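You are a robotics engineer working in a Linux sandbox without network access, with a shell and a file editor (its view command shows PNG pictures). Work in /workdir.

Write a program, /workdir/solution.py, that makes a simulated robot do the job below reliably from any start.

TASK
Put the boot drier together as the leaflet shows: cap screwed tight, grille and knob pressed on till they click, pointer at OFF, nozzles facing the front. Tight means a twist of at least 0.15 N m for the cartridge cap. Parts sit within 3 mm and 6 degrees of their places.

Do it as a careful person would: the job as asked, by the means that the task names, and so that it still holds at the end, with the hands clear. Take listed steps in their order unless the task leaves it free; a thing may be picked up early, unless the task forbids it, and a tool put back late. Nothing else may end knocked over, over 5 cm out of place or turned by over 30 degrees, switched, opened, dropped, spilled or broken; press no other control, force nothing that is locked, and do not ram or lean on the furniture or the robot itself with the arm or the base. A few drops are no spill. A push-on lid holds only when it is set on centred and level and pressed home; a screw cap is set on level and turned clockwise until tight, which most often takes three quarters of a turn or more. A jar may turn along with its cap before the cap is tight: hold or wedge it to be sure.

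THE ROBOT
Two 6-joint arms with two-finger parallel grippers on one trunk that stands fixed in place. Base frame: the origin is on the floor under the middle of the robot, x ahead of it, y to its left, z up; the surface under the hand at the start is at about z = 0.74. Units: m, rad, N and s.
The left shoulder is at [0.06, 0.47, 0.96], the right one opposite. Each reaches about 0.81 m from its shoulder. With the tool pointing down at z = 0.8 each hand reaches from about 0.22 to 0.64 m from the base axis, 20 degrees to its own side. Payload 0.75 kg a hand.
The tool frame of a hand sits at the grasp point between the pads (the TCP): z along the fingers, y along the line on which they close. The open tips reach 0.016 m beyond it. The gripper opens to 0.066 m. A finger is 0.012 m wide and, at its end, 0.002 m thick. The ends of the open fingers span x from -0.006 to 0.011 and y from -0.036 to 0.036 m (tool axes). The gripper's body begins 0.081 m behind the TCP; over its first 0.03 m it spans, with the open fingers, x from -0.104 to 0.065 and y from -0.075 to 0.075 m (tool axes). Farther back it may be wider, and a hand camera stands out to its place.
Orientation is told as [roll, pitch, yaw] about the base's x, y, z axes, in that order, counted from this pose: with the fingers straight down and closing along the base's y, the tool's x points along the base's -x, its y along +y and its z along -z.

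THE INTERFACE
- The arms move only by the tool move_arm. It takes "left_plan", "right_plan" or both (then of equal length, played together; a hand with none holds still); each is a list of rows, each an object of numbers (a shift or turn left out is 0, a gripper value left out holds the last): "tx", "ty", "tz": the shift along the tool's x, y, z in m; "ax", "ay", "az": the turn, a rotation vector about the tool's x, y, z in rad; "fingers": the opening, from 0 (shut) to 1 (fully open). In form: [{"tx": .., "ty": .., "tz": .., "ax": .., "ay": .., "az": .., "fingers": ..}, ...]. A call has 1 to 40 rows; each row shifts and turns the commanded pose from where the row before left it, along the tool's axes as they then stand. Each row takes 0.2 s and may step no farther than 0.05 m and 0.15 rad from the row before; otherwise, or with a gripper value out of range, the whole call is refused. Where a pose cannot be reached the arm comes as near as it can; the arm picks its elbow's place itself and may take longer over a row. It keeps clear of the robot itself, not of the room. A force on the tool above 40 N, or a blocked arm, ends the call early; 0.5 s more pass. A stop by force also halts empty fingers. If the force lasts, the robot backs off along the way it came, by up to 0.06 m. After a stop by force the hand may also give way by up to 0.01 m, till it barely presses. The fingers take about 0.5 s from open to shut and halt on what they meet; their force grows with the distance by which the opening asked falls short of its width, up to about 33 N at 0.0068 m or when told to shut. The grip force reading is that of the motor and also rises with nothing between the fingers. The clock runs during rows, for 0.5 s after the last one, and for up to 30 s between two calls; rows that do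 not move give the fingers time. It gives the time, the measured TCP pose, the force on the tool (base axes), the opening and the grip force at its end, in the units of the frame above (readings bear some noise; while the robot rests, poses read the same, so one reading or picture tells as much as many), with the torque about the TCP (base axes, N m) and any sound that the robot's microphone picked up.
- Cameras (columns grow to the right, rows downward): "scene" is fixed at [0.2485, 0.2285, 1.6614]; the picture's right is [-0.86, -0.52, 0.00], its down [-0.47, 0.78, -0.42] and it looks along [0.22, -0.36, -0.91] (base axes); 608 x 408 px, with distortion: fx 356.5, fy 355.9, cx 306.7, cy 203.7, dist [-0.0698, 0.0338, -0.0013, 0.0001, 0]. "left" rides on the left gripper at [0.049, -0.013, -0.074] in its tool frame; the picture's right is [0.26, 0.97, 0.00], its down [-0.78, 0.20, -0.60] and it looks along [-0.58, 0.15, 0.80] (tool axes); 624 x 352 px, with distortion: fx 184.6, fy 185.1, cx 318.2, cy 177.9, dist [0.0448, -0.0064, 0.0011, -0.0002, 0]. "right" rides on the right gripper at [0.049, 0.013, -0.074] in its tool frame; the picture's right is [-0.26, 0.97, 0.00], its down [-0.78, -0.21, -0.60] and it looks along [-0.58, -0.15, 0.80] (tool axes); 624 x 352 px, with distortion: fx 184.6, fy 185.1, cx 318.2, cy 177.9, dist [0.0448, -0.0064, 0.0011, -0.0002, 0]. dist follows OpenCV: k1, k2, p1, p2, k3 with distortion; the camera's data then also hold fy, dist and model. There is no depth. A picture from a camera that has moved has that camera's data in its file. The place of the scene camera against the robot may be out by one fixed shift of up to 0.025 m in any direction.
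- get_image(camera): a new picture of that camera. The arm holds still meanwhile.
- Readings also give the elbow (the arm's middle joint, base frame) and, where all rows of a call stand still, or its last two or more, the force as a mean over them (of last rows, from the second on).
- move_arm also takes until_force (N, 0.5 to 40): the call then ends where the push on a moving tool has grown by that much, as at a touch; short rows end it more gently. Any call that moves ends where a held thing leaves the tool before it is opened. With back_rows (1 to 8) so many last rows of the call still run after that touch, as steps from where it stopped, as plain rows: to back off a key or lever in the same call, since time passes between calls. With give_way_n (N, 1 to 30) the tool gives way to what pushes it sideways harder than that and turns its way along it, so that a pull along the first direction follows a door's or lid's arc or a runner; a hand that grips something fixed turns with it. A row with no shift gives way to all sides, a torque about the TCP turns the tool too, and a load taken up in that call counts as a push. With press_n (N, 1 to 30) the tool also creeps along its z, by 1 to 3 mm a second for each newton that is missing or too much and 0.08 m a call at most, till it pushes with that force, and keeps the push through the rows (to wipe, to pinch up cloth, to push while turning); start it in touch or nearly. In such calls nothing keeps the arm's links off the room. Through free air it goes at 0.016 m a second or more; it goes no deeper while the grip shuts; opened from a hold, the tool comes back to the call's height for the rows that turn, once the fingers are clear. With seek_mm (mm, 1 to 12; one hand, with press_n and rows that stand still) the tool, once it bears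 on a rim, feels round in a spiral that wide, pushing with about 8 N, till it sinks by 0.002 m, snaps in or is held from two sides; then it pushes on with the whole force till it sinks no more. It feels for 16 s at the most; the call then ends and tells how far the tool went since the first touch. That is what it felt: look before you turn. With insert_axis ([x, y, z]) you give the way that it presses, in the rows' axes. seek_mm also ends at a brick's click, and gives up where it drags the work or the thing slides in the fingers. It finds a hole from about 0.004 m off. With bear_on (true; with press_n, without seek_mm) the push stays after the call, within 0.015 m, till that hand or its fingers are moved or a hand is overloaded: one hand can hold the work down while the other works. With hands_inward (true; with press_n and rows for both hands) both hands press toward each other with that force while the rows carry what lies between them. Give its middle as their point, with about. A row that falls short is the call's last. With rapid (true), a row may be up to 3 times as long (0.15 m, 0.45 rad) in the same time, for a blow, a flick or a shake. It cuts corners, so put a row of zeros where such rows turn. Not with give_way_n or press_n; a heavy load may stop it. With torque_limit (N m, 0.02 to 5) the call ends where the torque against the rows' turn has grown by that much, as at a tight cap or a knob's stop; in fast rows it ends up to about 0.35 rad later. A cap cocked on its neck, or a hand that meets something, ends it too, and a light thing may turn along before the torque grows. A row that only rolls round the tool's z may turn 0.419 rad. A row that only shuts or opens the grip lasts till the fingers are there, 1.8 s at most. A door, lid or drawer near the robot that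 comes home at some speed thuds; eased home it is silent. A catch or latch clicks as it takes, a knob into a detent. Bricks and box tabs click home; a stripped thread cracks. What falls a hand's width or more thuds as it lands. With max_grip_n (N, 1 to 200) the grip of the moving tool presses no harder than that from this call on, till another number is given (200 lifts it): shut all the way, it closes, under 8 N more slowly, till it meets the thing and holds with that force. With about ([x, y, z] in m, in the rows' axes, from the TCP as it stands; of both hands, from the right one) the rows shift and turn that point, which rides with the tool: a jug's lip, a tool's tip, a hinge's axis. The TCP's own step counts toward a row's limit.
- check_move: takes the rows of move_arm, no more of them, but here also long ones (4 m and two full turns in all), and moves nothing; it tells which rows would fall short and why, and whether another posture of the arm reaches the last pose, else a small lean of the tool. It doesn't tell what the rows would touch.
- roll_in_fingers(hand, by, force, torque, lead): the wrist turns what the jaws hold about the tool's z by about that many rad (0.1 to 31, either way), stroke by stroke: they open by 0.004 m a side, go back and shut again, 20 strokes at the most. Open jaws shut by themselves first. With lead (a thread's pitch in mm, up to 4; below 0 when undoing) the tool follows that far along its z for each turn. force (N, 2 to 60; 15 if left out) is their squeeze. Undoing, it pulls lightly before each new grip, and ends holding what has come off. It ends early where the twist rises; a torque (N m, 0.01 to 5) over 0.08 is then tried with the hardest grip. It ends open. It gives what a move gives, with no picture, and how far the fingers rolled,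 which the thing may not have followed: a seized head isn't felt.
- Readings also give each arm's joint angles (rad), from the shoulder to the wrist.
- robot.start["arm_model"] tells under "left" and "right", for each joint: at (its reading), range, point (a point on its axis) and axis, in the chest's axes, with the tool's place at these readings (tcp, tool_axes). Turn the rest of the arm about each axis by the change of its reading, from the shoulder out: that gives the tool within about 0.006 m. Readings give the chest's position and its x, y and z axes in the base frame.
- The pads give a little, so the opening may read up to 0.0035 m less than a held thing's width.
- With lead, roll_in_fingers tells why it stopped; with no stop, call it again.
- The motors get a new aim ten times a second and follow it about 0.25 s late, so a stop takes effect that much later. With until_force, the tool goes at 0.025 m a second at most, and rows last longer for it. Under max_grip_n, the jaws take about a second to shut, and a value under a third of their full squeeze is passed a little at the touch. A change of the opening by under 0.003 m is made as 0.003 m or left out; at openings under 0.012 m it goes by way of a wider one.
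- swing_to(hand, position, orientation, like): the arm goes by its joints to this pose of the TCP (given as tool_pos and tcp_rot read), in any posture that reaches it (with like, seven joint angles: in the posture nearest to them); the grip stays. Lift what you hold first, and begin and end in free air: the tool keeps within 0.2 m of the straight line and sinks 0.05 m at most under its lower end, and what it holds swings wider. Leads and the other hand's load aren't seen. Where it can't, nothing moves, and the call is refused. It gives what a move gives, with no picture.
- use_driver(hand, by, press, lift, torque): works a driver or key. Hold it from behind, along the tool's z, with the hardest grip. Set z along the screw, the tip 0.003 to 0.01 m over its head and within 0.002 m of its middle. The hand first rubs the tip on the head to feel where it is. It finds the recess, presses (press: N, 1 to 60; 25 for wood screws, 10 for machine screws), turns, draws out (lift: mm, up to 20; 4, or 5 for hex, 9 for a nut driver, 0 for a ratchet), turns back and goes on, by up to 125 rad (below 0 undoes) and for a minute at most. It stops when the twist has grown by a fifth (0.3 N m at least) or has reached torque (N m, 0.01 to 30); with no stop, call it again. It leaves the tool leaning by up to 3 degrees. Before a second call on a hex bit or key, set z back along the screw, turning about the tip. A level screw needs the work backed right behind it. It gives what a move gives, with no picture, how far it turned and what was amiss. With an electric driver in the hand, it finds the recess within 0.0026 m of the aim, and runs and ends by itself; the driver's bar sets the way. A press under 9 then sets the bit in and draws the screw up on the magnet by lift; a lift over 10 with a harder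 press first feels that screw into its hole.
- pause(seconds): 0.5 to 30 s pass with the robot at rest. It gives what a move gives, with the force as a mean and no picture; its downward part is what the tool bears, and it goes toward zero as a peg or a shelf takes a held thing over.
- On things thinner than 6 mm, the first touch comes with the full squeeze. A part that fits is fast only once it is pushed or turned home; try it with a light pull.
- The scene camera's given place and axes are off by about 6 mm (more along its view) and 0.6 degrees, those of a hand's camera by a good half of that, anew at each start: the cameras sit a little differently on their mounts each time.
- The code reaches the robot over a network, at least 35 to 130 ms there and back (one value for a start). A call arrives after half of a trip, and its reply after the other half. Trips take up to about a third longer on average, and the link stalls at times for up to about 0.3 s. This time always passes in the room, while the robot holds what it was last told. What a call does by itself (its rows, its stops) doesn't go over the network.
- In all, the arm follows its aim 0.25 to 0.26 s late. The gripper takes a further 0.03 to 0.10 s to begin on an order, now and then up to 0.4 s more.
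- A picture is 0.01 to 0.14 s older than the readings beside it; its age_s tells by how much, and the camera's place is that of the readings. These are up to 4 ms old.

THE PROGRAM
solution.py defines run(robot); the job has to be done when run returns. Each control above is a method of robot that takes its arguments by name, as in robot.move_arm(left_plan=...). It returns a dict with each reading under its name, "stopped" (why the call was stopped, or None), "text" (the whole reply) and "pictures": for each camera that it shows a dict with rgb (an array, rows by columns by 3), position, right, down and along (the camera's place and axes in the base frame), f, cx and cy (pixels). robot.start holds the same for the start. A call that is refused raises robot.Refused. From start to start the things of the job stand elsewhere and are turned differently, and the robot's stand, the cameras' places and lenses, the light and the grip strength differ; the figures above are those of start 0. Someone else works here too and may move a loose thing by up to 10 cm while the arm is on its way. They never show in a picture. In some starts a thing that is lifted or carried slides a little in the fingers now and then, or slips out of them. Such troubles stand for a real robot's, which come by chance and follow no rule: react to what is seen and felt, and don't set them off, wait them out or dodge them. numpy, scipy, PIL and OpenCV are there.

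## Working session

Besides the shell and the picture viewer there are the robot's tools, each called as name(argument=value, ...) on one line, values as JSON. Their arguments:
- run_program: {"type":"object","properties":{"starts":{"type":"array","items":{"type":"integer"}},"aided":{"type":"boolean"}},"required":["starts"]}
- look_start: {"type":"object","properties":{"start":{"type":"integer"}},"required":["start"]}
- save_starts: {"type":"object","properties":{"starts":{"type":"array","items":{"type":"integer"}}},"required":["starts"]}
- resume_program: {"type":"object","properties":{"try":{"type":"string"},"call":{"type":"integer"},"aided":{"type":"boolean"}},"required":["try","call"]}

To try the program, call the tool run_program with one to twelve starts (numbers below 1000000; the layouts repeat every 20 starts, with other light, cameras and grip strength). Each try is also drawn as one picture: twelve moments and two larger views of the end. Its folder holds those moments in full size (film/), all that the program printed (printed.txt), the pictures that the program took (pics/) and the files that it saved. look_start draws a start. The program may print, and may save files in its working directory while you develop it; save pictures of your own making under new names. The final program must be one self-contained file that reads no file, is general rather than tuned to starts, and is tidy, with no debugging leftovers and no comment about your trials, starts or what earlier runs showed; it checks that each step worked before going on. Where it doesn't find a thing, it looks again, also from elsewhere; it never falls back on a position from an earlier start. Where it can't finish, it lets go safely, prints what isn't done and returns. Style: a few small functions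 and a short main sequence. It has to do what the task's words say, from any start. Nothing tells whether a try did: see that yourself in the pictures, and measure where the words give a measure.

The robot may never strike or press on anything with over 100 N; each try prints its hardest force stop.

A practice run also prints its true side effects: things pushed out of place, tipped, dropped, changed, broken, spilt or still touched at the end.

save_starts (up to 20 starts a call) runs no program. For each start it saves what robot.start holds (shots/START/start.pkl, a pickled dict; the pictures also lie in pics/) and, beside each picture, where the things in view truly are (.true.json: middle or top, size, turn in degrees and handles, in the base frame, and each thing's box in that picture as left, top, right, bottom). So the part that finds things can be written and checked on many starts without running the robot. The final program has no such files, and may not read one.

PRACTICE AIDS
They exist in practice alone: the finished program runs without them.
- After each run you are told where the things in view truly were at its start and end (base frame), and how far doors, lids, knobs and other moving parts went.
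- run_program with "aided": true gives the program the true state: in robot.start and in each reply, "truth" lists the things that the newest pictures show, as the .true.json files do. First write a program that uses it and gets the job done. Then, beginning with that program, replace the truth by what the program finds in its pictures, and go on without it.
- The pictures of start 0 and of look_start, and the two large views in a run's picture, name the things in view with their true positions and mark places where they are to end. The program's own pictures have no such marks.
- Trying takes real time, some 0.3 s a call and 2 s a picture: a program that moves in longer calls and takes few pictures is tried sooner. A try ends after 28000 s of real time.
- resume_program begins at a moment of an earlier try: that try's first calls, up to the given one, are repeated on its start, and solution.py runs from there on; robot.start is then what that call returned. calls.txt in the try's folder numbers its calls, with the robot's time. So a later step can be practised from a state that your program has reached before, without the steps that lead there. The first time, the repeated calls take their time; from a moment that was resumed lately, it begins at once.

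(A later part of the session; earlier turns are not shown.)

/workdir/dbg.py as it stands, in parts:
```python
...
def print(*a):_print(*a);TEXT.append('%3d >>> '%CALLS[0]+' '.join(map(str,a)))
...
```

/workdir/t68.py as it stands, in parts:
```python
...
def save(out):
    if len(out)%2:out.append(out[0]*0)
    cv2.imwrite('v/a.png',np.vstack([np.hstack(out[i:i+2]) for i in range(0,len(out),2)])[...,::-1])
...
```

run_program(starts=[310,311,312,313,314,315,316,317,318,319])

```text
start 310: the program ran to its end; ended at 851 s after 394 calls; force stops 0; side effects: none; picture: runs/043_start310/film.png
truly, at the start (base frame, m): boot drier base middle [0.373, 0.078, 0.775], turned -89.0 degrees; pleated air filter middle [0.226, 0.265, 0.75], turned -71.0 degrees; scent cartridge middle [0.503, 0.054, 0.765], turned 82.0 degrees; drip catcher middle [0.305, -0.164, 0.749], turned 88.0 degrees; air duct middle [0.503, 0.183, 0.819], turned 150.0 degrees; shoe nozzle middle [0.464, 0.263, 0.774], turned 71.0 degrees; air duct middle [0.502, -0.124, 0.819], turned 132.0 degrees; shoe nozzle middle [0.411, -0.105, 0.774], turned -79.0 degrees; duct brace middle [0.217, 0.059, 0.747], turned -86.0 degrees; filter grille middle [0.325, 0.282, 0.747], turned 96.0 degrees; cartridge cap middle [0.397, 0.335, 0.753], turned -95.0 degrees; timer knob middle [0.225, -0.104, 0.75], turned -120.0 degrees; blue lace strap middle [0.365, 0.437, 0.757], turned -90.0 degrees; red lace strap middle [0.325, 0.437, 0.757], turned -90.0 degrees; yellow lace strap middle [0.405, 0.437, 0.757], turned -90.0 degrees; leaflet middle [0.634, 0.077, 0.88], turned -91.0 degrees
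truly, at the end (base frame, m): boot drier base middle [0.373, 0.078, 0.775], turned -89.0 degrees; pleated air filter middle [0.413, 0.079, 0.799], turned 91.0 degrees; drip catcher middle [0.333, 0.078, 0.802], turned -89.0 degrees; air duct middle [0.411, 0.159, 0.853], turned 92.0 degrees; shoe nozzle middle [0.409, 0.159, 0.947], turned -88.0 degrees; air duct middle [0.415, 0.0, 0.853], turned 92.0 degrees; shoe nozzle middle [0.412, 0.0, 0.947], turned -88.0 degrees; duct brace middle [0.413, 0.079, 0.906], turned 92.0 degrees; filter grille middle [0.413, 0.079, 0.808], turned 91.0 degrees; cartridge cap middle [0.331, 0.174, 0.814], turned 120.0 degrees; timer knob middle [0.331, -0.02, 0.811], turned -89.0 degrees; tongue of the washed left trainer middle [0.362, 0.552, 0.828], turned to -0.0 degrees (shut 0.0, open 50.0); green lace strap middle [0.245, 0.437, 0.757], turned -90.0 degrees; white lace strap middle [0.285, 0.437, 0.757], turned -90.0 degrees; red lace strap middle [0.325, 0.437, 0.757], turned -90.0 degrees; blue lace strap middle [0.365, 0.437, 0.757], turned -90.0 degrees
truly, parts that move: tongue of the washed left trainer turns from 0 (shut) to 50 (open) degrees: -0 at the start, -0 to -0 on the way, -0 at the end; brown box left front ear turns from 90 (shut) to 0 (open) degrees: -0 at the start, -0 to -0 on the way, -0 at the end; brown box wall top turns from 90 (shut) to 0 (open) degrees: -0 at the start, -0 to -0 on the way, -0 at the end
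Trying again: the filter is no longer where it was
The boot drier is put together.

start 311: the program ran to its end; ended at 968 s after 434 calls; force stops 0; side effects: none; picture: runs/043_start311/film.png
truly, at the start (base frame, m): boot drier base middle [0.411, 0.06, 0.775], turned -92.0 degrees; pleated air filter middle [0.288, 0.311, 0.75], turned -77.0 degrees; scent cartridge middle [0.533, 0.193, 0.765], turned 15.0 degrees; drip catcher middle [0.387, -0.172, 0.749], turned -83.0 degrees; air duct middle [0.565, 0.35, 0.819], turned 17.0 degrees; shoe nozzle middle [0.542, 0.254, 0.774], turned -25.0 degrees; air duct middle [0.546, 0.089, 0.819], turned -31.0 degrees; shoe nozzle middle [0.492, -0.15, 0.774], turned -82.0 degrees; duct brace middle [0.271, 0.061, 0.747], turned -86.0 degrees; filter grille middle [0.375, 0.301, 0.747], turned 78.0 degrees; cartridge cap middle [0.467, 0.282, 0.753], turned -101.0 degrees; timer knob middle [0.258, -0.094, 0.75], turned -124.0 degrees; blue lace strap middle [0.415, 0.437, 0.757], turned -90.0 degrees; yellow lace strap middle [0.455, 0.437, 0.757], turned -90.0 degrees; red lace strap middle [0.375, 0.437, 0.757], turned -90.0 degrees; white lace strap middle [0.335, 0.437, 0.757], turned -90.0 degrees
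truly, at the end (base frame, m): boot drier base middle [0.411, 0.059, 0.775], turned -92.0 degrees; pleated air filter middle [0.452, 0.058, 0.799], turned -92.0 degrees; drip catcher middle [0.372, 0.061, 0.802], turned 88.0 degrees; air duct middle [0.454, 0.138, 0.853], turned -92.0 degrees; shoe nozzle middle [0.452, 0.137, 0.947], turned -92.0 degrees; air duct middle [0.449, -0.022, 0.853], turned 88.0 degrees; shoe nozzle middle [0.447, -0.022, 0.947], turned -92.0 degrees; duct brace middle [0.452, 0.057, 0.906], turned 88.0 degrees; filter grille middle [0.451, 0.058, 0.808], turned -92.0 degrees; cartridge cap middle [0.374, 0.158, 0.814], turned -126.0 degrees; timer knob middle [0.365, -0.036, 0.811], turned -92.0 degrees; tongue of the washed left trainer middle [0.412, 0.552, 0.828], turned to -0.0 degrees (shut 0.0, open 50.0); green lace strap middle [0.295, 0.437, 0.757], turned -90.0 degrees; white lace strap middle [0.335, 0.437, 0.757], turned -90.0 degrees; red lace strap middle [0.375, 0.437, 0.757], turned -90.0 degrees; brown box left front ear middle [0.31, -0.417, 0.741], turned to -0.0 degrees (shut 90.0, open 0.0)
truly, parts that move: tongue of the washed left trainer turns from 0 (shut) to 50 (open) degrees: -0 at the start, -0 to -0 on the way, -0 at the end; brown box left front ear turns from 90 (shut) to 0 (open) degrees: -0 at the start, -0 to -0 on the way, -0 at the end; brown box inner wall turns from 90 (shut) to 0 (open) degrees: 0 at the start, 0 to 0 on the way, 0 at the end
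Trying again: the air duct is not in the fingers
Trying again: the shoe nozzle is no longer where it was
The boot drier is put together.

start 312: the program ran to its end; ended at 625 s after 294 calls; force stops 0; side effects: none; picture: runs/043_start312/film.png
truly, at the start (base frame, m): boot drier base middle [0.365, 0.065, 0.775], turned -90.0 degrees; pleated air filter middle [0.213, 0.252, 0.75], turned -95.0 degrees; scent cartridge middle [0.226, 0.184, 0.765], turned 123.0 degrees; drip catcher middle [0.319, -0.168, 0.749], turned -99.0 degrees; air duct middle [0.488, 0.191, 0.819], turned 68.0 degrees; shoe nozzle middle [0.485, 0.285, 0.774], turned -122.0 degrees; air duct middle [0.501, -0.229, 0.819], turned -115.0 degrees; shoe nozzle middle [0.435, -0.133, 0.774], turned -61.0 degrees; duct brace middle [0.218, 0.03, 0.747], turned -88.0 degrees; filter grille middle [0.324, 0.322, 0.747], turned -168.0 degrees; cartridge cap middle [0.375, 0.248, 0.753], turned -76.0 degrees; timer knob middle [0.226, -0.154, 0.75], turned -156.0 degrees; suede brush middle [0.318, -0.315, 0.749], turned -90.0 degrees; spare laces middle [0.395, -0.315, 0.748], turned -90.0 degrees; blue lace strap middle [0.365, 0.437, 0.757], turned -90.0 degrees; yellow lace strap middle [0.405, 0.437, 0.757], turned -90.0 degrees
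truly, at the end (base frame, m): boot drier base middle [0.365, 0.065, 0.775], turned -90.0 degrees; pleated air filter middle [0.405, 0.065, 0.799], turned 90.0 degrees; drip catcher middle [0.325, 0.066, 0.802], turned 90.0 degrees; air duct middle [0.406, 0.145, 0.854], turned -90.0 degrees; shoe nozzle middle [0.485, 0.285, 0.774], turned -122.0 degrees; air duct middle [0.584, -0.32, 0.758], turned -166.0 degrees; shoe nozzle middle [0.435, -0.133, 0.774], turned -61.0 degrees; duct brace middle [0.218, 0.03, 0.747], turned -88.0 degrees; filter grille middle [0.405, 0.065, 0.808], turned 90.0 degrees; cartridge cap middle [0.325, 0.162, 0.814], turned 137.0 degrees; timer knob middle [0.321, -0.032, 0.811], turned -89.0 degrees; tongue of the washed left trainer middle [0.362, 0.552, 0.828], turned to -0.0 degrees (shut 0.0, open 50.0); green lace strap middle [0.245, 0.437, 0.757], turned -90.0 degrees; white lace strap middle [0.285, 0.437, 0.757], turned -90.0 degrees; red lace strap middle [0.325, 0.437, 0.757], turned -90.0 degrees; blue lace strap middle [0.365, 0.437, 0.757], turned -90.0 degrees
truly, parts that move: tongue of the washed left trainer turns from 0 (shut) to 50 (open) degrees: -0 at the start, -0 to -0 on the way, -0 at the end; brown box left front ear turns from 90 (shut) to 0 (open) degrees: -0 at the start, -0 to -0 on the way, -0 at the end; brown box wall top turns from 90 (shut) to 0 (open) degrees: -0 at the start, -0 to -0 on the way, -0 at the end; brown box left back ear turns from 90 (shut) to 0 (open) degrees: 0 at the start, 0 to 0 on the way, 0 at the end; brown box left lid wing turns from 90 (shut) to 0 (open) degrees: 0 at the start, 0 to 0 on the way, 0 at the end
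Trying again: the knob is no longer where it was
Trying again: the air duct is not in the fingers
Stopped: there is no way to get the air duct to its place
Not done: air duct, brace, shoe nozzle, shoe nozzle

start 313: the program ran to its end; ended at 781 s after 376 calls; force stops 0; side effects: none; picture: runs/043_start313/film.png
truly, at the start (base frame, m): boot drier base middle [0.426, -0.027, 0.775], turned -90.0 degrees; pleated air filter middle [0.284, 0.219, 0.75], turned -76.0 degrees; scent cartridge middle [0.559, 0.084, 0.765], turned -45.0 degrees; drip catcher middle [0.329, -0.317, 0.749], turned -179.0 degrees; air duct middle [0.652, 0.238, 0.819], turned -36.0 degrees; shoe nozzle middle [0.524, 0.169, 0.774], turned -129.0 degrees; air duct middle [0.615, -0.308, 0.819], turned -49.0 degrees; shoe nozzle middle [0.468, -0.226, 0.774], turned -95.0 degrees; duct brace middle [0.274, 0.017, 0.747], turned -83.0 degrees; filter grille middle [0.383, 0.178, 0.747], turned 179.0 degrees; cartridge cap middle [0.49, 0.247, 0.753], turned -175.0 degrees; timer knob middle [0.305, -0.181, 0.75], turned 164.0 degrees; spare laces middle [0.445, -0.415, 0.748], turned -90.0 degrees; suede brush middle [0.368, -0.415, 0.749], turned -90.0 degrees; suede eraser middle [0.522, -0.415, 0.748], turned -90.0 degrees; white lace strap middle [0.335, 0.337, 0.757], turned -90.0 degrees
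truly, at the end (base frame, m): boot drier base middle [0.425, -0.026, 0.775], turned -90.0 degrees; pleated air filter middle [0.466, -0.027, 0.799], turned 90.0 degrees; drip catcher middle [0.386, -0.025, 0.802], turned -91.0 degrees; air duct middle [0.466, 0.054, 0.853], turned -90.0 degrees; shoe nozzle middle [0.463, 0.054, 0.947], turned -91.0 degrees; air duct middle [0.464, -0.106, 0.853], turned -90.0 degrees; shoe nozzle middle [0.462, -0.106, 0.947], turned -91.0 degrees; duct brace middle [0.465, -0.027, 0.906], turned -90.0 degrees; filter grille middle [0.465, -0.026, 0.808], turned 90.0 degrees; cartridge cap middle [0.386, 0.071, 0.814], turned -156.0 degrees; timer knob middle [0.381, -0.123, 0.811], turned -91.0 degrees; tongue of the washed left trainer middle [0.412, 0.452, 0.828], turned to -0.0 degrees (shut 0.0, open 50.0); green lace strap middle [0.295, 0.337, 0.757], turned -90.0 degrees; red polish tin middle [0.285, -0.415, 0.748], turned -90.0 degrees; white lace strap middle [0.335, 0.337, 0.757], turned -90.0 degrees; red lace strap middle [0.375, 0.337, 0.757], turned -90.0 degrees
truly, parts that move: tongue of the washed left trainer turns from 0 (shut) to 50 (open) degrees: -0 at the start, -0 to -0 on the way, -0 at the end; brown box left front ear turns from 90 (shut) to 0 (open) degrees: -0 at the start, -0 to -0 on the way, -0 at the end; brown box left side turns from 90 (shut) to 0 (open) degrees: 0 at the start, 0 to 0 on the way, 0 at the end; brown box left lid wing turns from 90 (shut) to 0 (open) degrees: 0 at the start, 0 to 0 on the way, 0 at the end; brown box left back ear turns from 90 (shut) to 0 (open) degrees: 0 at the start, 0 to 0 on the way, 0 at the end
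The boot drier is put together.

start 314: the program ran to its end; ended at 859 s after 405 calls; force stops 0; side effects: none; picture: runs/043_start314/film.png
truly, at the start (base frame, m): boot drier base middle [0.392, -0.041, 0.775], turned -92.0 degrees; pleated air filter middle [0.226, 0.205, 0.75], turned -78.0 degrees; scent cartridge middle [0.462, 0.194, 0.765], turned 113.0 degrees; drip catcher middle [0.367, -0.267, 0.749], turned -85.0 degrees; air duct middle [0.571, 0.23, 0.819], turned -72.0 degrees; shoe nozzle middle [0.395, 0.172, 0.774], turned 36.0 degrees; air duct middle [0.473, -0.34, 0.819], turned 131.0 degrees; shoe nozzle middle [0.478, -0.225, 0.774], turned -64.0 degrees; duct brace middle [0.234, -0.025, 0.747], turned -82.0 degrees; filter grille middle [0.313, 0.182, 0.747], turned -82.0 degrees; cartridge cap middle [0.392, 0.245, 0.753], turned -88.0 degrees; timer knob middle [0.238, -0.243, 0.75], turned -144.0 degrees; suede eraser middle [0.472, -0.415, 0.748], turned -90.0 degrees; spare laces middle [0.395, -0.415, 0.748], turned -90.0 degrees; leaflet middle [0.621, -0.032, 0.88], turned -86.0 degrees; suede brush middle [0.318, -0.415, 0.749], turned -90.0 degrees
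truly, at the end (base frame, m): boot drier base middle [0.391, -0.04, 0.775], turned -92.0 degrees; pleated air filter middle [0.431, -0.042, 0.799], turned 88.0 degrees; drip catcher middle [0.351, -0.038, 0.802], turned -92.0 degrees; air duct middle [0.434, 0.038, 0.853], turned -92.0 degrees; shoe nozzle middle [0.432, 0.038, 0.947], turned -92.0 degrees; air duct middle [0.429, -0.121, 0.853], turned -92.0 degrees; duct brace middle [0.432, -0.041, 0.906], turned -92.0 degrees; filter grille middle [0.431, -0.041, 0.808], turned -91.0 degrees; cartridge cap middle [0.354, 0.058, 0.814], turned -51.0 degrees; timer knob middle [0.344, -0.136, 0.811], turned -92.0 degrees; tongue of the washed left trainer middle [0.362, 0.452, 0.828], turned to -0.0 degrees (shut 0.0, open 50.0); red polish tin middle [0.235, -0.415, 0.748], turned -90.0 degrees; washed left trainer middle [0.36, 0.454, 0.801], turned 90.0 degrees; red lace strap middle [0.325, 0.337, 0.757], turned -90.0 degrees; suede brush middle [0.318, -0.415, 0.749], turned -90.0 degrees; blue lace strap middle [0.365, 0.337, 0.757], turned -90.0 degrees
truly, parts that move: brown box left back ear turns from 90 (shut) to 0 (open) degrees: 0 at the start, 0 to 0 on the way, 0 at the end; tongue of the washed left trainer turns from 0 (shut) to 50 (open) degrees: -0 at the start, -0 to -0 on the way, -0 at the end; brown box left front ear turns from 90 (shut) to 0 (open) degrees: -0 at the start, -0 to -0 on the way, -0 at the end; brown box left lid wing turns from 90 (shut) to 0 (open) degrees: 0 at the start, 0 to 0 on the way, 0 at the end
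The boot drier is put together.

start 315: the program ran to its end; ended at 806 s after 395 calls; force stops 0; side effects: none; picture: runs/043_start315/film.png
truly, at the start (base frame, m): boot drier base middle [0.454, -0.07, 0.775], turned -87.0 degrees; pleated air filter middle [0.319, 0.089, 0.75], turned -76.0 degrees; scent cartridge middle [0.575, 0.159, 0.765], turned 96.0 degrees; drip catcher middle [0.518, -0.37, 0.749], turned 0.0 degrees; air duct middle [0.39, 0.196, 0.819], turned 173.0 degrees; shoe nozzle middle [0.495, 0.127, 0.774], turned -88.0 degrees; air duct middle [0.586, -0.191, 0.819], turned -107.0 degrees; shoe nozzle middle [0.538, -0.275, 0.774], turned -42.0 degrees; duct brace middle [0.321, -0.099, 0.747], turned -91.0 degrees; filter grille middle [0.418, 0.12, 0.747], turned -90.0 degrees; cartridge cap middle [0.489, 0.19, 0.753], turned -85.0 degrees; timer knob middle [0.311, -0.305, 0.75], turned -158.0 degrees; green lace strap middle [0.345, 0.287, 0.757], turned -90.0 degrees; white lace strap middle [0.385, 0.287, 0.757], turned -90.0 degrees; red lace strap middle [0.425, 0.287, 0.757], turned -90.0 degrees; blue lace strap middle [0.465, 0.287, 0.757], turned -90.0 degrees
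truly, at the end (base frame, m): boot drier base middle [0.454, -0.069, 0.775], turned -87.0 degrees; pleated air filter middle [0.494, -0.067, 0.799], turned -87.0 degrees; drip catcher middle [0.414, -0.072, 0.802], turned 93.0 degrees; air duct middle [0.489, 0.013, 0.853], turned -87.0 degrees; shoe nozzle middle [0.487, 0.012, 0.947], turned -87.0 degrees; air duct middle [0.499, -0.147, 0.853], turned -87.0 degrees; shoe nozzle middle [0.497, -0.146, 0.947], turned -86.0 degrees; duct brace middle [0.494, -0.067, 0.906], turned 94.0 degrees; filter grille middle [0.494, -0.067, 0.808], turned -87.0 degrees; cartridge cap middle [0.408, 0.025, 0.814], turned -59.0 degrees; timer knob middle [0.416, -0.169, 0.811], turned -86.0 degrees; tongue of the washed left trainer middle [0.462, 0.402, 0.828], turned to -0.0 degrees (shut 0.0, open 50.0); red polish tin middle [0.335, -0.465, 0.748], turned -90.0 degrees; suede brush middle [0.418, -0.465, 0.749], turned -90.0 degrees
truly, parts that move: tongue of the washed left trainer turns from 0 (shut) to 50 (open) degrees: -0 at the start, -0 to -0 on the way, -0 at the end; brown box left back ear turns from 90 (shut) to 0 (open) degrees: 0 at the start, 0 to 0 on the way, 0 at the end; brown box left front ear turns from 90 (shut) to 0 (open) degrees: -0 at the start, -0 to -0 on the way, -0 at the end
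Trying again: the drip catcher is no longer where it was
The boot drier is put together.

start 316: the program ran to its end; ended at 758 s after 364 calls; force stops 0; side effects: none; picture: runs/043_start316/film.png
truly, at the start (base frame, m): boot drier base middle [0.358, -0.029, 0.775], turned -87.0 degrees; pleated air filter middle [0.22, 0.217, 0.75], turned -73.0 degrees; scent cartridge middle [0.294, 0.242, 0.765], turned -37.0 degrees; drip catcher middle [0.409, -0.318, 0.749], turned 16.0 degrees; air duct middle [0.491, 0.15, 0.819], turned 148.0 degrees; shoe nozzle middle [0.415, 0.164, 0.774], turned -113.0 degrees; air duct middle [0.501, -0.068, 0.819], turned 0.0 degrees; shoe nozzle middle [0.313, -0.231, 0.774], turned -74.0 degrees; duct brace middle [0.212, 0.015, 0.747], turned -90.0 degrees; filter grille middle [0.317, 0.16, 0.747], turned -84.0 degrees; cartridge cap middle [0.446, 0.243, 0.753], turned -89.0 degrees; timer knob middle [0.234, -0.259, 0.75], turned -163.0 degrees; white lace strap middle [0.285, 0.337, 0.757], turned -90.0 degrees; green lace strap middle [0.245, 0.337, 0.757], turned -90.0 degrees; red lace strap middle [0.325, 0.337, 0.757], turned -90.0 degrees; blue lace strap middle [0.365, 0.337, 0.757], turned -90.0 degrees
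truly, at the end (base frame, m): boot drier base middle [0.359, -0.029, 0.775], turned -87.0 degrees; pleated air filter middle [0.398, -0.027, 0.799], turned 93.0 degrees; drip catcher middle [0.319, -0.031, 0.802], turned 93.0 degrees; air duct middle [0.395, 0.053, 0.853], turned 93.0 degrees; shoe nozzle middle [0.392, 0.052, 0.947], turned -87.0 degrees; air duct middle [0.403, -0.107, 0.853], turned 93.0 degrees; shoe nozzle middle [0.401, -0.108, 0.947], turned -87.0 degrees; duct brace middle [0.399, -0.027, 0.906], turned -87.0 degrees; filter grille middle [0.399, -0.027, 0.808], turned 93.0 degrees; cartridge cap middle [0.314, 0.066, 0.814], turned 126.0 degrees; timer knob middle [0.32, -0.128, 0.811], turned -87.0 degrees; tongue of the washed left trainer middle [0.362, 0.452, 0.828], turned to -0.0 degrees (shut 0.0, open 50.0); green lace strap middle [0.245, 0.337, 0.757], turned -90.0 degrees; red polish tin middle [0.235, -0.415, 0.748], turned -90.0 degrees; white lace strap middle [0.285, 0.337, 0.757], turned -90.0 degrees; washed left trainer middle [0.36, 0.454, 0.801], turned 90.0 degrees
truly, parts that move: tongue of the washed left trainer turns from 0 (shut) to 50 (open) degrees: -0 at the start, -0 to -0 on the way, -0 at the end; brown box left back ear turns from 90 (shut) to 0 (open) degrees: 0 at the start, 0 to 0 on the way, 0 at the end; brown box left front ear turns from 90 (shut) to 0 (open) degrees: -0 at the start, -0 to -0 on the way, -0 at the end
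The boot drier is put together.

start 317: the program ran to its end; ended at 825 s after 390 calls; force stops 0; side effects: none; picture: runs/043_start317/film.png
truly, at the start (base frame, m): boot drier base middle [0.455, -0.024, 0.775], turned -92.0 degrees; pleated air filter middle [0.356, 0.255, 0.75], turned 6.0 degrees; scent cartridge middle [0.569, 0.075, 0.765], turned -99.0 degrees; drip catcher middle [0.364, -0.329, 0.749], turned -178.0 degrees; air duct middle [0.695, 0.258, 0.819], turned -46.0 degrees; shoe nozzle middle [0.518, 0.164, 0.774], turned -120.0 degrees; air duct middle [0.559, -0.319, 0.819], turned -130.0 degrees; shoe nozzle middle [0.52, -0.21, 0.774], turned -79.0 degrees; duct brace middle [0.306, -0.074, 0.747], turned -87.0 degrees; filter grille middle [0.413, 0.169, 0.747], turned -88.0 degrees; cartridge cap middle [0.589, 0.211, 0.753], turned -84.0 degrees; timer knob middle [0.428, -0.248, 0.75], turned -17.0 degrees; tongue of the washed left trainer middle [0.462, 0.452, 0.828], turned to -0.0 degrees (shut 0.0, open 50.0); washed left trainer middle [0.46, 0.454, 0.801], turned 90.0 degrees; suede brush middle [0.418, -0.415, 0.749], turned -90.0 degrees; red polish tin middle [0.335, -0.415, 0.748], turned -90.0 degrees
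truly, at the end (base frame, m): boot drier base middle [0.455, -0.025, 0.775], turned -92.0 degrees; pleated air filter middle [0.495, -0.027, 0.799], turned 88.0 degrees; drip catcher middle [0.416, -0.023, 0.802], turned 88.0 degrees; air duct middle [0.498, 0.054, 0.853], turned -93.0 degrees; shoe nozzle middle [0.496, 0.054, 0.947], turned -92.0 degrees; air duct middle [0.492, -0.107, 0.853], turned -92.0 degrees; shoe nozzle middle [0.489, -0.107, 0.947], turned -92.0 degrees; duct brace middle [0.495, -0.027, 0.906], turned 88.0 degrees; filter grille middle [0.495, -0.026, 0.808], turned -92.0 degrees; cartridge cap middle [0.418, 0.073, 0.814], turned -76.0 degrees; timer knob middle [0.408, -0.12, 0.811], turned -91.0 degrees; tongue of the washed left trainer middle [0.462, 0.452, 0.828], turned to -0.0 degrees (shut 0.0, open 50.0); green lace strap middle [0.345, 0.337, 0.757], turned -90.0 degrees; red polish tin middle [0.335, -0.415, 0.748], turned -90.0 degrees; white lace strap middle [0.385, 0.337, 0.757], turned -90.0 degrees; brown box left front ear middle [0.36, -0.517, 0.741], turned to -0.0 degrees (shut 90.0, open 0.0)
truly, parts that move: tongue of the washed left trainer turns from 0 (shut) to 50 (open) degrees: -0 at the start, -0 to -0 on the way, -0 at the end; brown box left front ear turns from 90 (shut) to 0 (open) degrees: -0 at the start, -0 to -0 on the way, -0 at the end; brown box left back ear turns from 90 (shut) to 0 (open) degrees: 0 at the start, 0 to 0 on the way, 0 at the end
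Trying again: the shoe nozzle is no longer where it was
The boot drier is put together.

start 318: the program ran to its end; ended at 1102 s after 480 calls; force stops 0; side effects: none; picture: runs/043_start318/film.png
truly, at the start (base frame, m): boot drier base middle [0.399, 0.01, 0.775], turned -88.0 degrees; pleated air filter middle [0.293, 0.204, 0.75], turned -115.0 degrees; scent cartridge middle [0.534, 0.0, 0.765], turned 115.0 degrees; drip catcher middle [0.489, -0.208, 0.749], turned -79.0 degrees; air duct middle [0.63, 0.283, 0.819], turned -159.0 degrees; shoe nozzle middle [0.463, 0.202, 0.774], turned -143.0 degrees; air duct middle [0.405, -0.258, 0.819], turned -5.0 degrees; shoe nozzle middle [0.376, -0.171, 0.774], turned -80.0 degrees; duct brace middle [0.259, 0.047, 0.747], turned -92.0 degrees; filter grille middle [0.374, 0.253, 0.747], turned -103.0 degrees; cartridge cap middle [0.522, 0.294, 0.753], turned -91.0 degrees; timer knob middle [0.305, -0.247, 0.75], turned -160.0 degrees; red polish tin middle [0.285, -0.365, 0.748], turned -90.0 degrees; suede brush middle [0.368, -0.365, 0.749], turned -90.0 degrees; green lace strap middle [0.295, 0.387, 0.757], turned -90.0 degrees; white lace strap middle [0.335, 0.387, 0.757], turned -90.0 degrees
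truly, at the end (base frame, m): boot drier base middle [0.394, 0.009, 0.775], turned -87.0 degrees; pleated air filter middle [0.434, 0.011, 0.799], turned 92.0 degrees; drip catcher middle [0.355, 0.008, 0.802], turned 93.0 degrees; air duct middle [0.43, 0.091, 0.853], turned -88.0 degrees; shoe nozzle middle [0.428, 0.091, 0.947], turned -87.0 degrees; air duct middle [0.438, -0.069, 0.853], turned -87.0 degrees; shoe nozzle middle [0.435, -0.07, 0.947], turned -87.0 degrees; duct brace middle [0.434, 0.01, 0.906], turned 93.0 degrees; filter grille middle [0.434, 0.011, 0.808], turned 92.0 degrees; cartridge cap middle [0.349, 0.104, 0.814], turned -27.0 degrees; timer knob middle [0.355, -0.09, 0.811], turned -87.0 degrees; tongue of the washed left trainer middle [0.412, 0.502, 0.828], turned to -0.0 degrees (shut 0.0, open 50.0); green lace strap middle [0.295, 0.387, 0.757], turned -90.0 degrees; white lace strap middle [0.335, 0.387, 0.757], turned -90.0 degrees; red polish tin middle [0.285, -0.365, 0.748], turned -90.0 degrees; red lace strap middle [0.375, 0.387, 0.757], turned -90.0 degrees
truly, parts that move: tongue of the washed left trainer turns from 0 (shut) to 50 (open) degrees: -0 at the start, -0 to -0 on the way, -0 at the end; brown box left back ear turns from 90 (shut) to 0 (open) degrees: 0 at the start, 0 to 0 on the way, 0 at the end; brown box left front ear turns from 90 (shut) to 0 (open) degrees: -0 at the start, -0 to -0 on the way, -0 at the end
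Trying again: the air duct is not in the fingers
Trying again: the shoe nozzle is no longer where it was
The boot drier is put together.

start 319: the program ran to its end; ended at 786 s after 390 calls; force stops 0; side effects: none; picture: runs/043_start319/film.png
truly, at the start (base frame, m): boot drier base middle [0.475, -0.017, 0.775], turned -88.0 degrees; pleated air filter middle [0.298, 0.165, 0.75], turned -92.0 degrees; scent cartridge middle [0.593, 0.029, 0.765], turned 117.0 degrees; drip catcher middle [0.471, -0.3, 0.749], turned 174.0 degrees; air duct middle [0.623, 0.239, 0.819], turned 4.0 degrees; shoe nozzle middle [0.527, 0.172, 0.774], turned -162.0 degrees; air duct middle [0.598, -0.221, 0.819], turned -154.0 degrees; shoe nozzle middle [0.503, -0.212, 0.774], turned -66.0 degrees; duct brace middle [0.326, -0.009, 0.747], turned -85.0 degrees; filter grille middle [0.418, 0.17, 0.747], turned -87.0 degrees; cartridge cap middle [0.456, 0.249, 0.753], turned 55.0 degrees; timer knob middle [0.32, -0.224, 0.75], turned -138.0 degrees; green lace strap middle [0.345, 0.337, 0.757], turned -90.0 degrees; white lace strap middle [0.385, 0.337, 0.757], turned -90.0 degrees; red lace strap middle [0.425, 0.337, 0.757], turned -90.0 degrees; blue lace strap middle [0.465, 0.337, 0.757], turned -90.0 degrees
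truly, at the end (base frame, m): boot drier base middle [0.475, -0.017, 0.775], turned -88.0 degrees; drip catcher middle [0.436, -0.018, 0.802], turned 92.0 degrees; air duct middle [0.512, 0.064, 0.853], turned -88.0 degrees; shoe nozzle middle [0.51, 0.064, 0.947], turned -88.0 degrees; air duct middle [0.519, -0.096, 0.853], turned -88.0 degrees; shoe nozzle middle [0.517, -0.095, 0.947], turned -88.0 degrees; duct brace middle [0.515, -0.015, 0.906], turned 92.0 degrees; filter grille middle [0.515, -0.016, 0.808], turned -88.0 degrees; cartridge cap middle [0.432, 0.078, 0.814], turned 58.0 degrees; timer knob middle [0.435, -0.116, 0.811], turned -87.0 degrees; tongue of the washed left trainer middle [0.462, 0.452, 0.828], turned to -0.0 degrees (shut 0.0, open 50.0); red polish tin middle [0.335, -0.415, 0.748], turned -90.0 degrees; white lace strap middle [0.385, 0.337, 0.757], turned -90.0 degrees; red lace strap middle [0.425, 0.337, 0.757], turned -90.0 degrees; brown box left front ear middle [0.36, -0.517, 0.741], turned to -0.0 degrees (shut 90.0, open 0.0); suede brush middle [0.418, -0.415, 0.749], turned -90.0 degrees
truly, parts that move: tongue of the washed left trainer turns from 0 (shut) to 50 (open) degrees: -0 at the start, -0 to -0 on the way, -0 at the end; brown box left side turns from 90 (shut) to 0 (open) degrees: 0 at the start, 0 to 0 on the way, 0 at the end; brown box left front ear turns from 90 (shut) to 0 (open) degrees: -0 at the start, -0 to -0 on the way, -0 at the end
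The boot drier is put together.
```

```bash
cd /workdir; md5sum solution.py; ls runs/043_start314/film runs/043_start312/film; ls runs/043_start314/pics/*.png | tail -3; ls runs/043_start312/pics/*.png | tail -8; ls runs/043_start319/pics/*.png | sed -n 18,36p
```

```text
ce2727b6d590f4a6178736b45bb7f1d9  solution.py
runs/043_start312/film:
00_0s.png
01_27s.png
02_53s.png
03_89s.png
04_123s.png
05_154s.png
06_198s.png
07_257s.png
08_330s.png
09_417s.png
10_516s.png
11_625s.png

runs/043_start314/film:
00_0s.png
01_24s.png
02_78s.png
03_107s.png
04_149s.png
05_189s.png
06_269s.png
07_340s.png
08_470s.png
09_581s.png
10_810s.png
11_859s.png
runs/043_start314/pics/442_right.png
runs/043_start314/pics/444_right.png
runs/043_start314/pics/451_right.png
runs/043_start312/pics/309_left.png
runs/043_start312/pics/313_right.png
runs/043_start312/pics/315_right.png
runs/043_start312/pics/317_right.png
runs/043_start312/pics/319_right.png
runs/043_start312/pics/329_right.png
runs/043_start312/pics/332_right.png
runs/043_start312/pics/335_right.png
runs/043_start319/pics/046_right.png
runs/043_start319/pics/048_right.png
runs/043_start319/pics/050_right.png
runs/043_start319/pics/053_right.png
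runs/043_start319/pics/059_right.png
runs/043_start319/pics/062_right.png
runs/043_start319/pics/072_right.png
runs/043_start319/pics/074_right.png
runs/043_start319/pics/081_right.png
runs/043_start319/pics/091_right.png
runs/043_start319/pics/096_left.png
runs/043_start319/pics/098_left.png
runs/043_start319/pics/100_left.png
runs/043_start319/pics/102_left.png
runs/043_start319/pics/108_left.png
runs/043_start319/pics/110_left.png
runs/043_start319/pics/115_left.png
runs/043_start319/pics/121_left.png
runs/043_start319/pics/125_left.png
```

View /workdir/runs/043_start312/film.png

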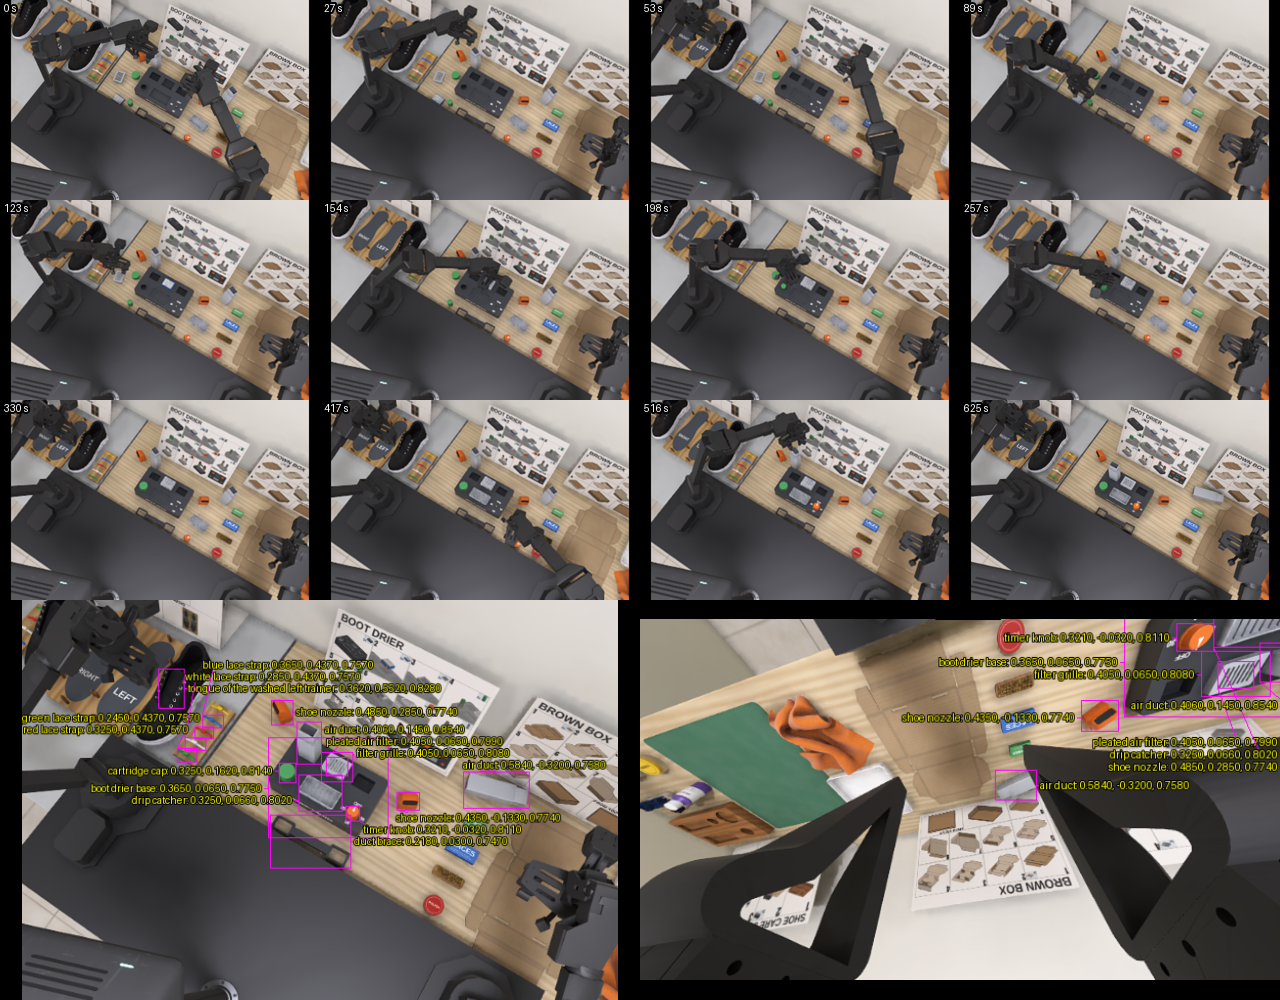

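```bash
cd /workdir && md5sum solution.py && ls runs/043_start314 runs/043_start314/film runs/043_start319/film && tail -20 runs/043_start314/printed.txt && tail -20 runs/043_start319/printed.txt && ls runs/043_start314/pics | tail -12
```

```text
ce2727b6d590f4a6178736b45bb7f1d9  solution.py
runs/043_start314:
calls.txt
film
film.png
pics
printed.txt
solution.py

runs/043_start314/film:
00_0s.png
01_24s.png
02_78s.png
03_107s.png
04_149s.png
05_189s.png
06_269s.png
07_340s.png
08_470s.png
09_581s.png
10_810s.png
11_859s.png

runs/043_start319/film:
00_0s.png
01_27s.png
02_79s.png
03_103s.png
04_137s.png
05_179s.png
06_258s.png
07_325s.png
08_404s.png
09_497s.png
10_689s.png
11_786s.png
The boot drier is put together.
The boot drier is put together.
431_right.json
431_right.png
433_right.json
433_right.png
435_right.json
435_right.png
442_right.json
442_right.png
444_right.json
444_right.png
451_right.json
451_right.png
```

View /workdir/runs/043_start314/film.png

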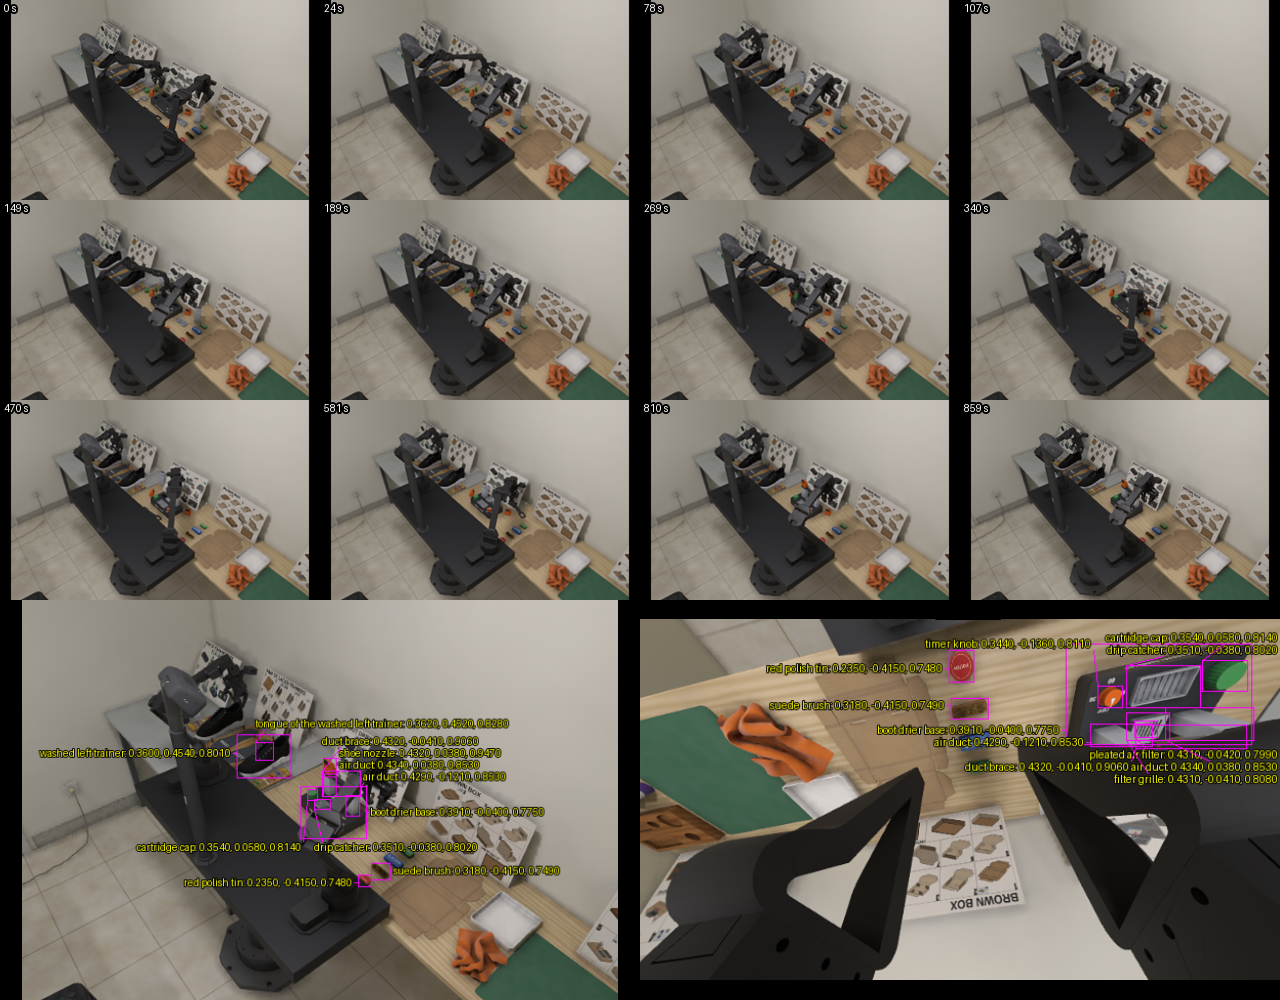

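```bash
cd /workdir && python3 -c "
from PIL import Image
import glob
fs=['runs/043_start314/pics/%s_right.png'%n for n in ('435','442','444','451')]
W=Image.new('RGB',(1248,704))
for i,f in enumerate(fs):
    W.paste(Image.open(f).convert('RGB'),((i%2)*624,(i//2)*352))
W.save('v314.png')
fs=sorted(glob.glob('runs/043_start319/pics/*.png'))
print([f.split('/')[-1] for f in fs][:60])
"; tail -25 runs/043_start314/calls.txt | cut -c1-160
```

```text
['000_left.png', '000_right.png', '000_scene.png', '005_left.png', '008_left.png', '010_left.png', '013_left.png', '015_left.png', '018_left.png', '020_left.png', '024_right.png', '027_right.png', '029_right.png', '032_right.png', '034_right.png', '037_right.png', '039_right.png', '046_right.png', '048_right.png', '050_right.png', '053_right.png', '059_right.png', '062_right.png', '072_right.png', '074_right.png', '081_right.png', '091_right.png', '096_left.png', '098_left.png', '100_left.png', '102_left.png', '108_left.png', '110_left.png', '115_left.png', '121_left.png', '125_left.png', '127_left.png', '129_left.png', '131_left.png', '141_left.png', '144_left.png', '153_left.png', '156_left.png', '158_left.png', '160_left.png', '162_left.png', '168_left.png', '170_left.png', '210_left.png', '214_right.png', '216_right.png', '218_right.png', '220_right.png', '226_right.png', '228_right.png', '238_right.png', '241_right.png', '243_right.png', '245_right.png', '248_right.png']
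381 817.4 s move_arm
382 817.4 s get_image
383 819.2 s move_arm
384 819.2 s get_image
385 820.8 s move_arm
386 820.9 s get_image
387 823.4 s move_arm
388 825.4 s move_arm
389 827.6 s move_arm
390 829.3 s move_arm
391 830.9 s move_arm
392 834.5 s move_arm
393 834.6 s get_image
394 837.4 s move_arm
395 837.4 s get_image
396 840.0 s move_arm
397 842.3 s move_arm
398 843.9 s move_arm
399 845.3 s move_arm
400 846.5 s move_arm
401 849.7 s move_arm
402 849.7 s get_image
403 852.9 s move_arm
404 855.5 s move_arm
405 859.3 s move_arm
```

View /workdir/v314.png

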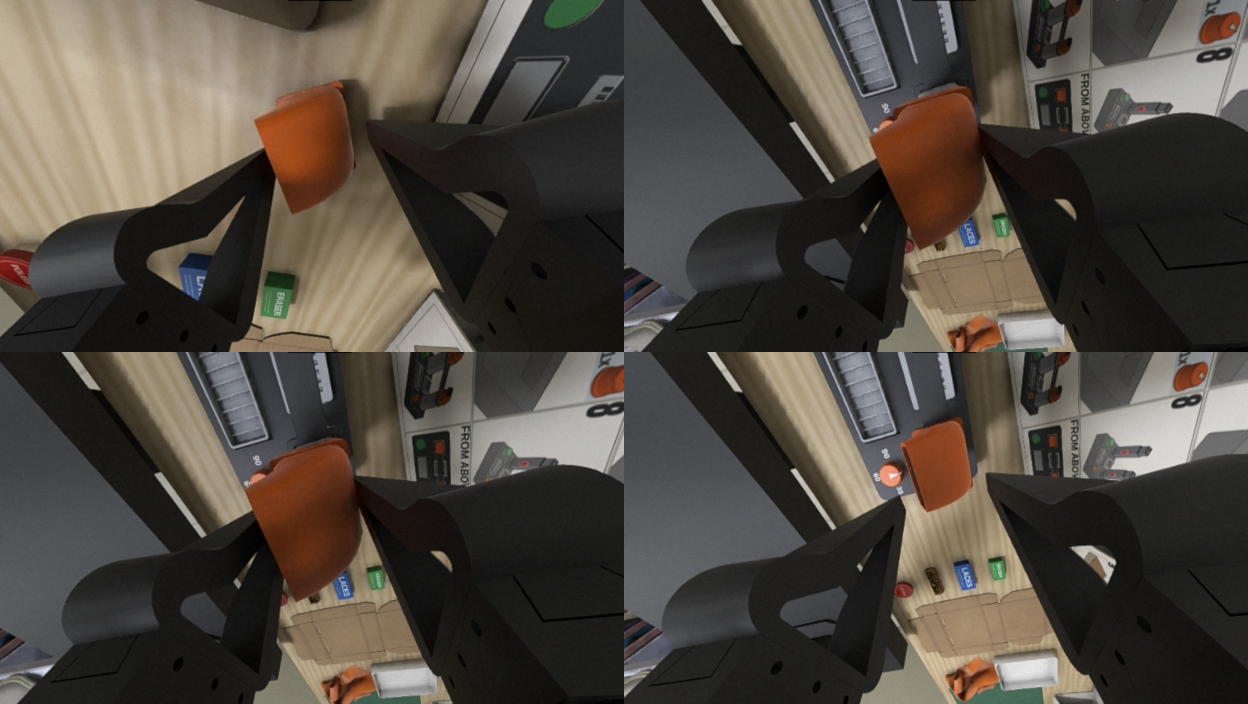

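```bash
cd /workdir && python3 -c "
from PIL import Image
fs=['runs/043_start319/pics/%s.png'%n for n in ('081_right','091_right','108_left','110_left','115_left','121_left')]
W=Image.new('RGB',(1248,1056))
for i,f in enumerate(fs):
    W.paste(Image.open(f).convert('RGB'),((i%2)*624,(i//2)*352))
W.save('v319.png')
"
```

```text
(no output)
```

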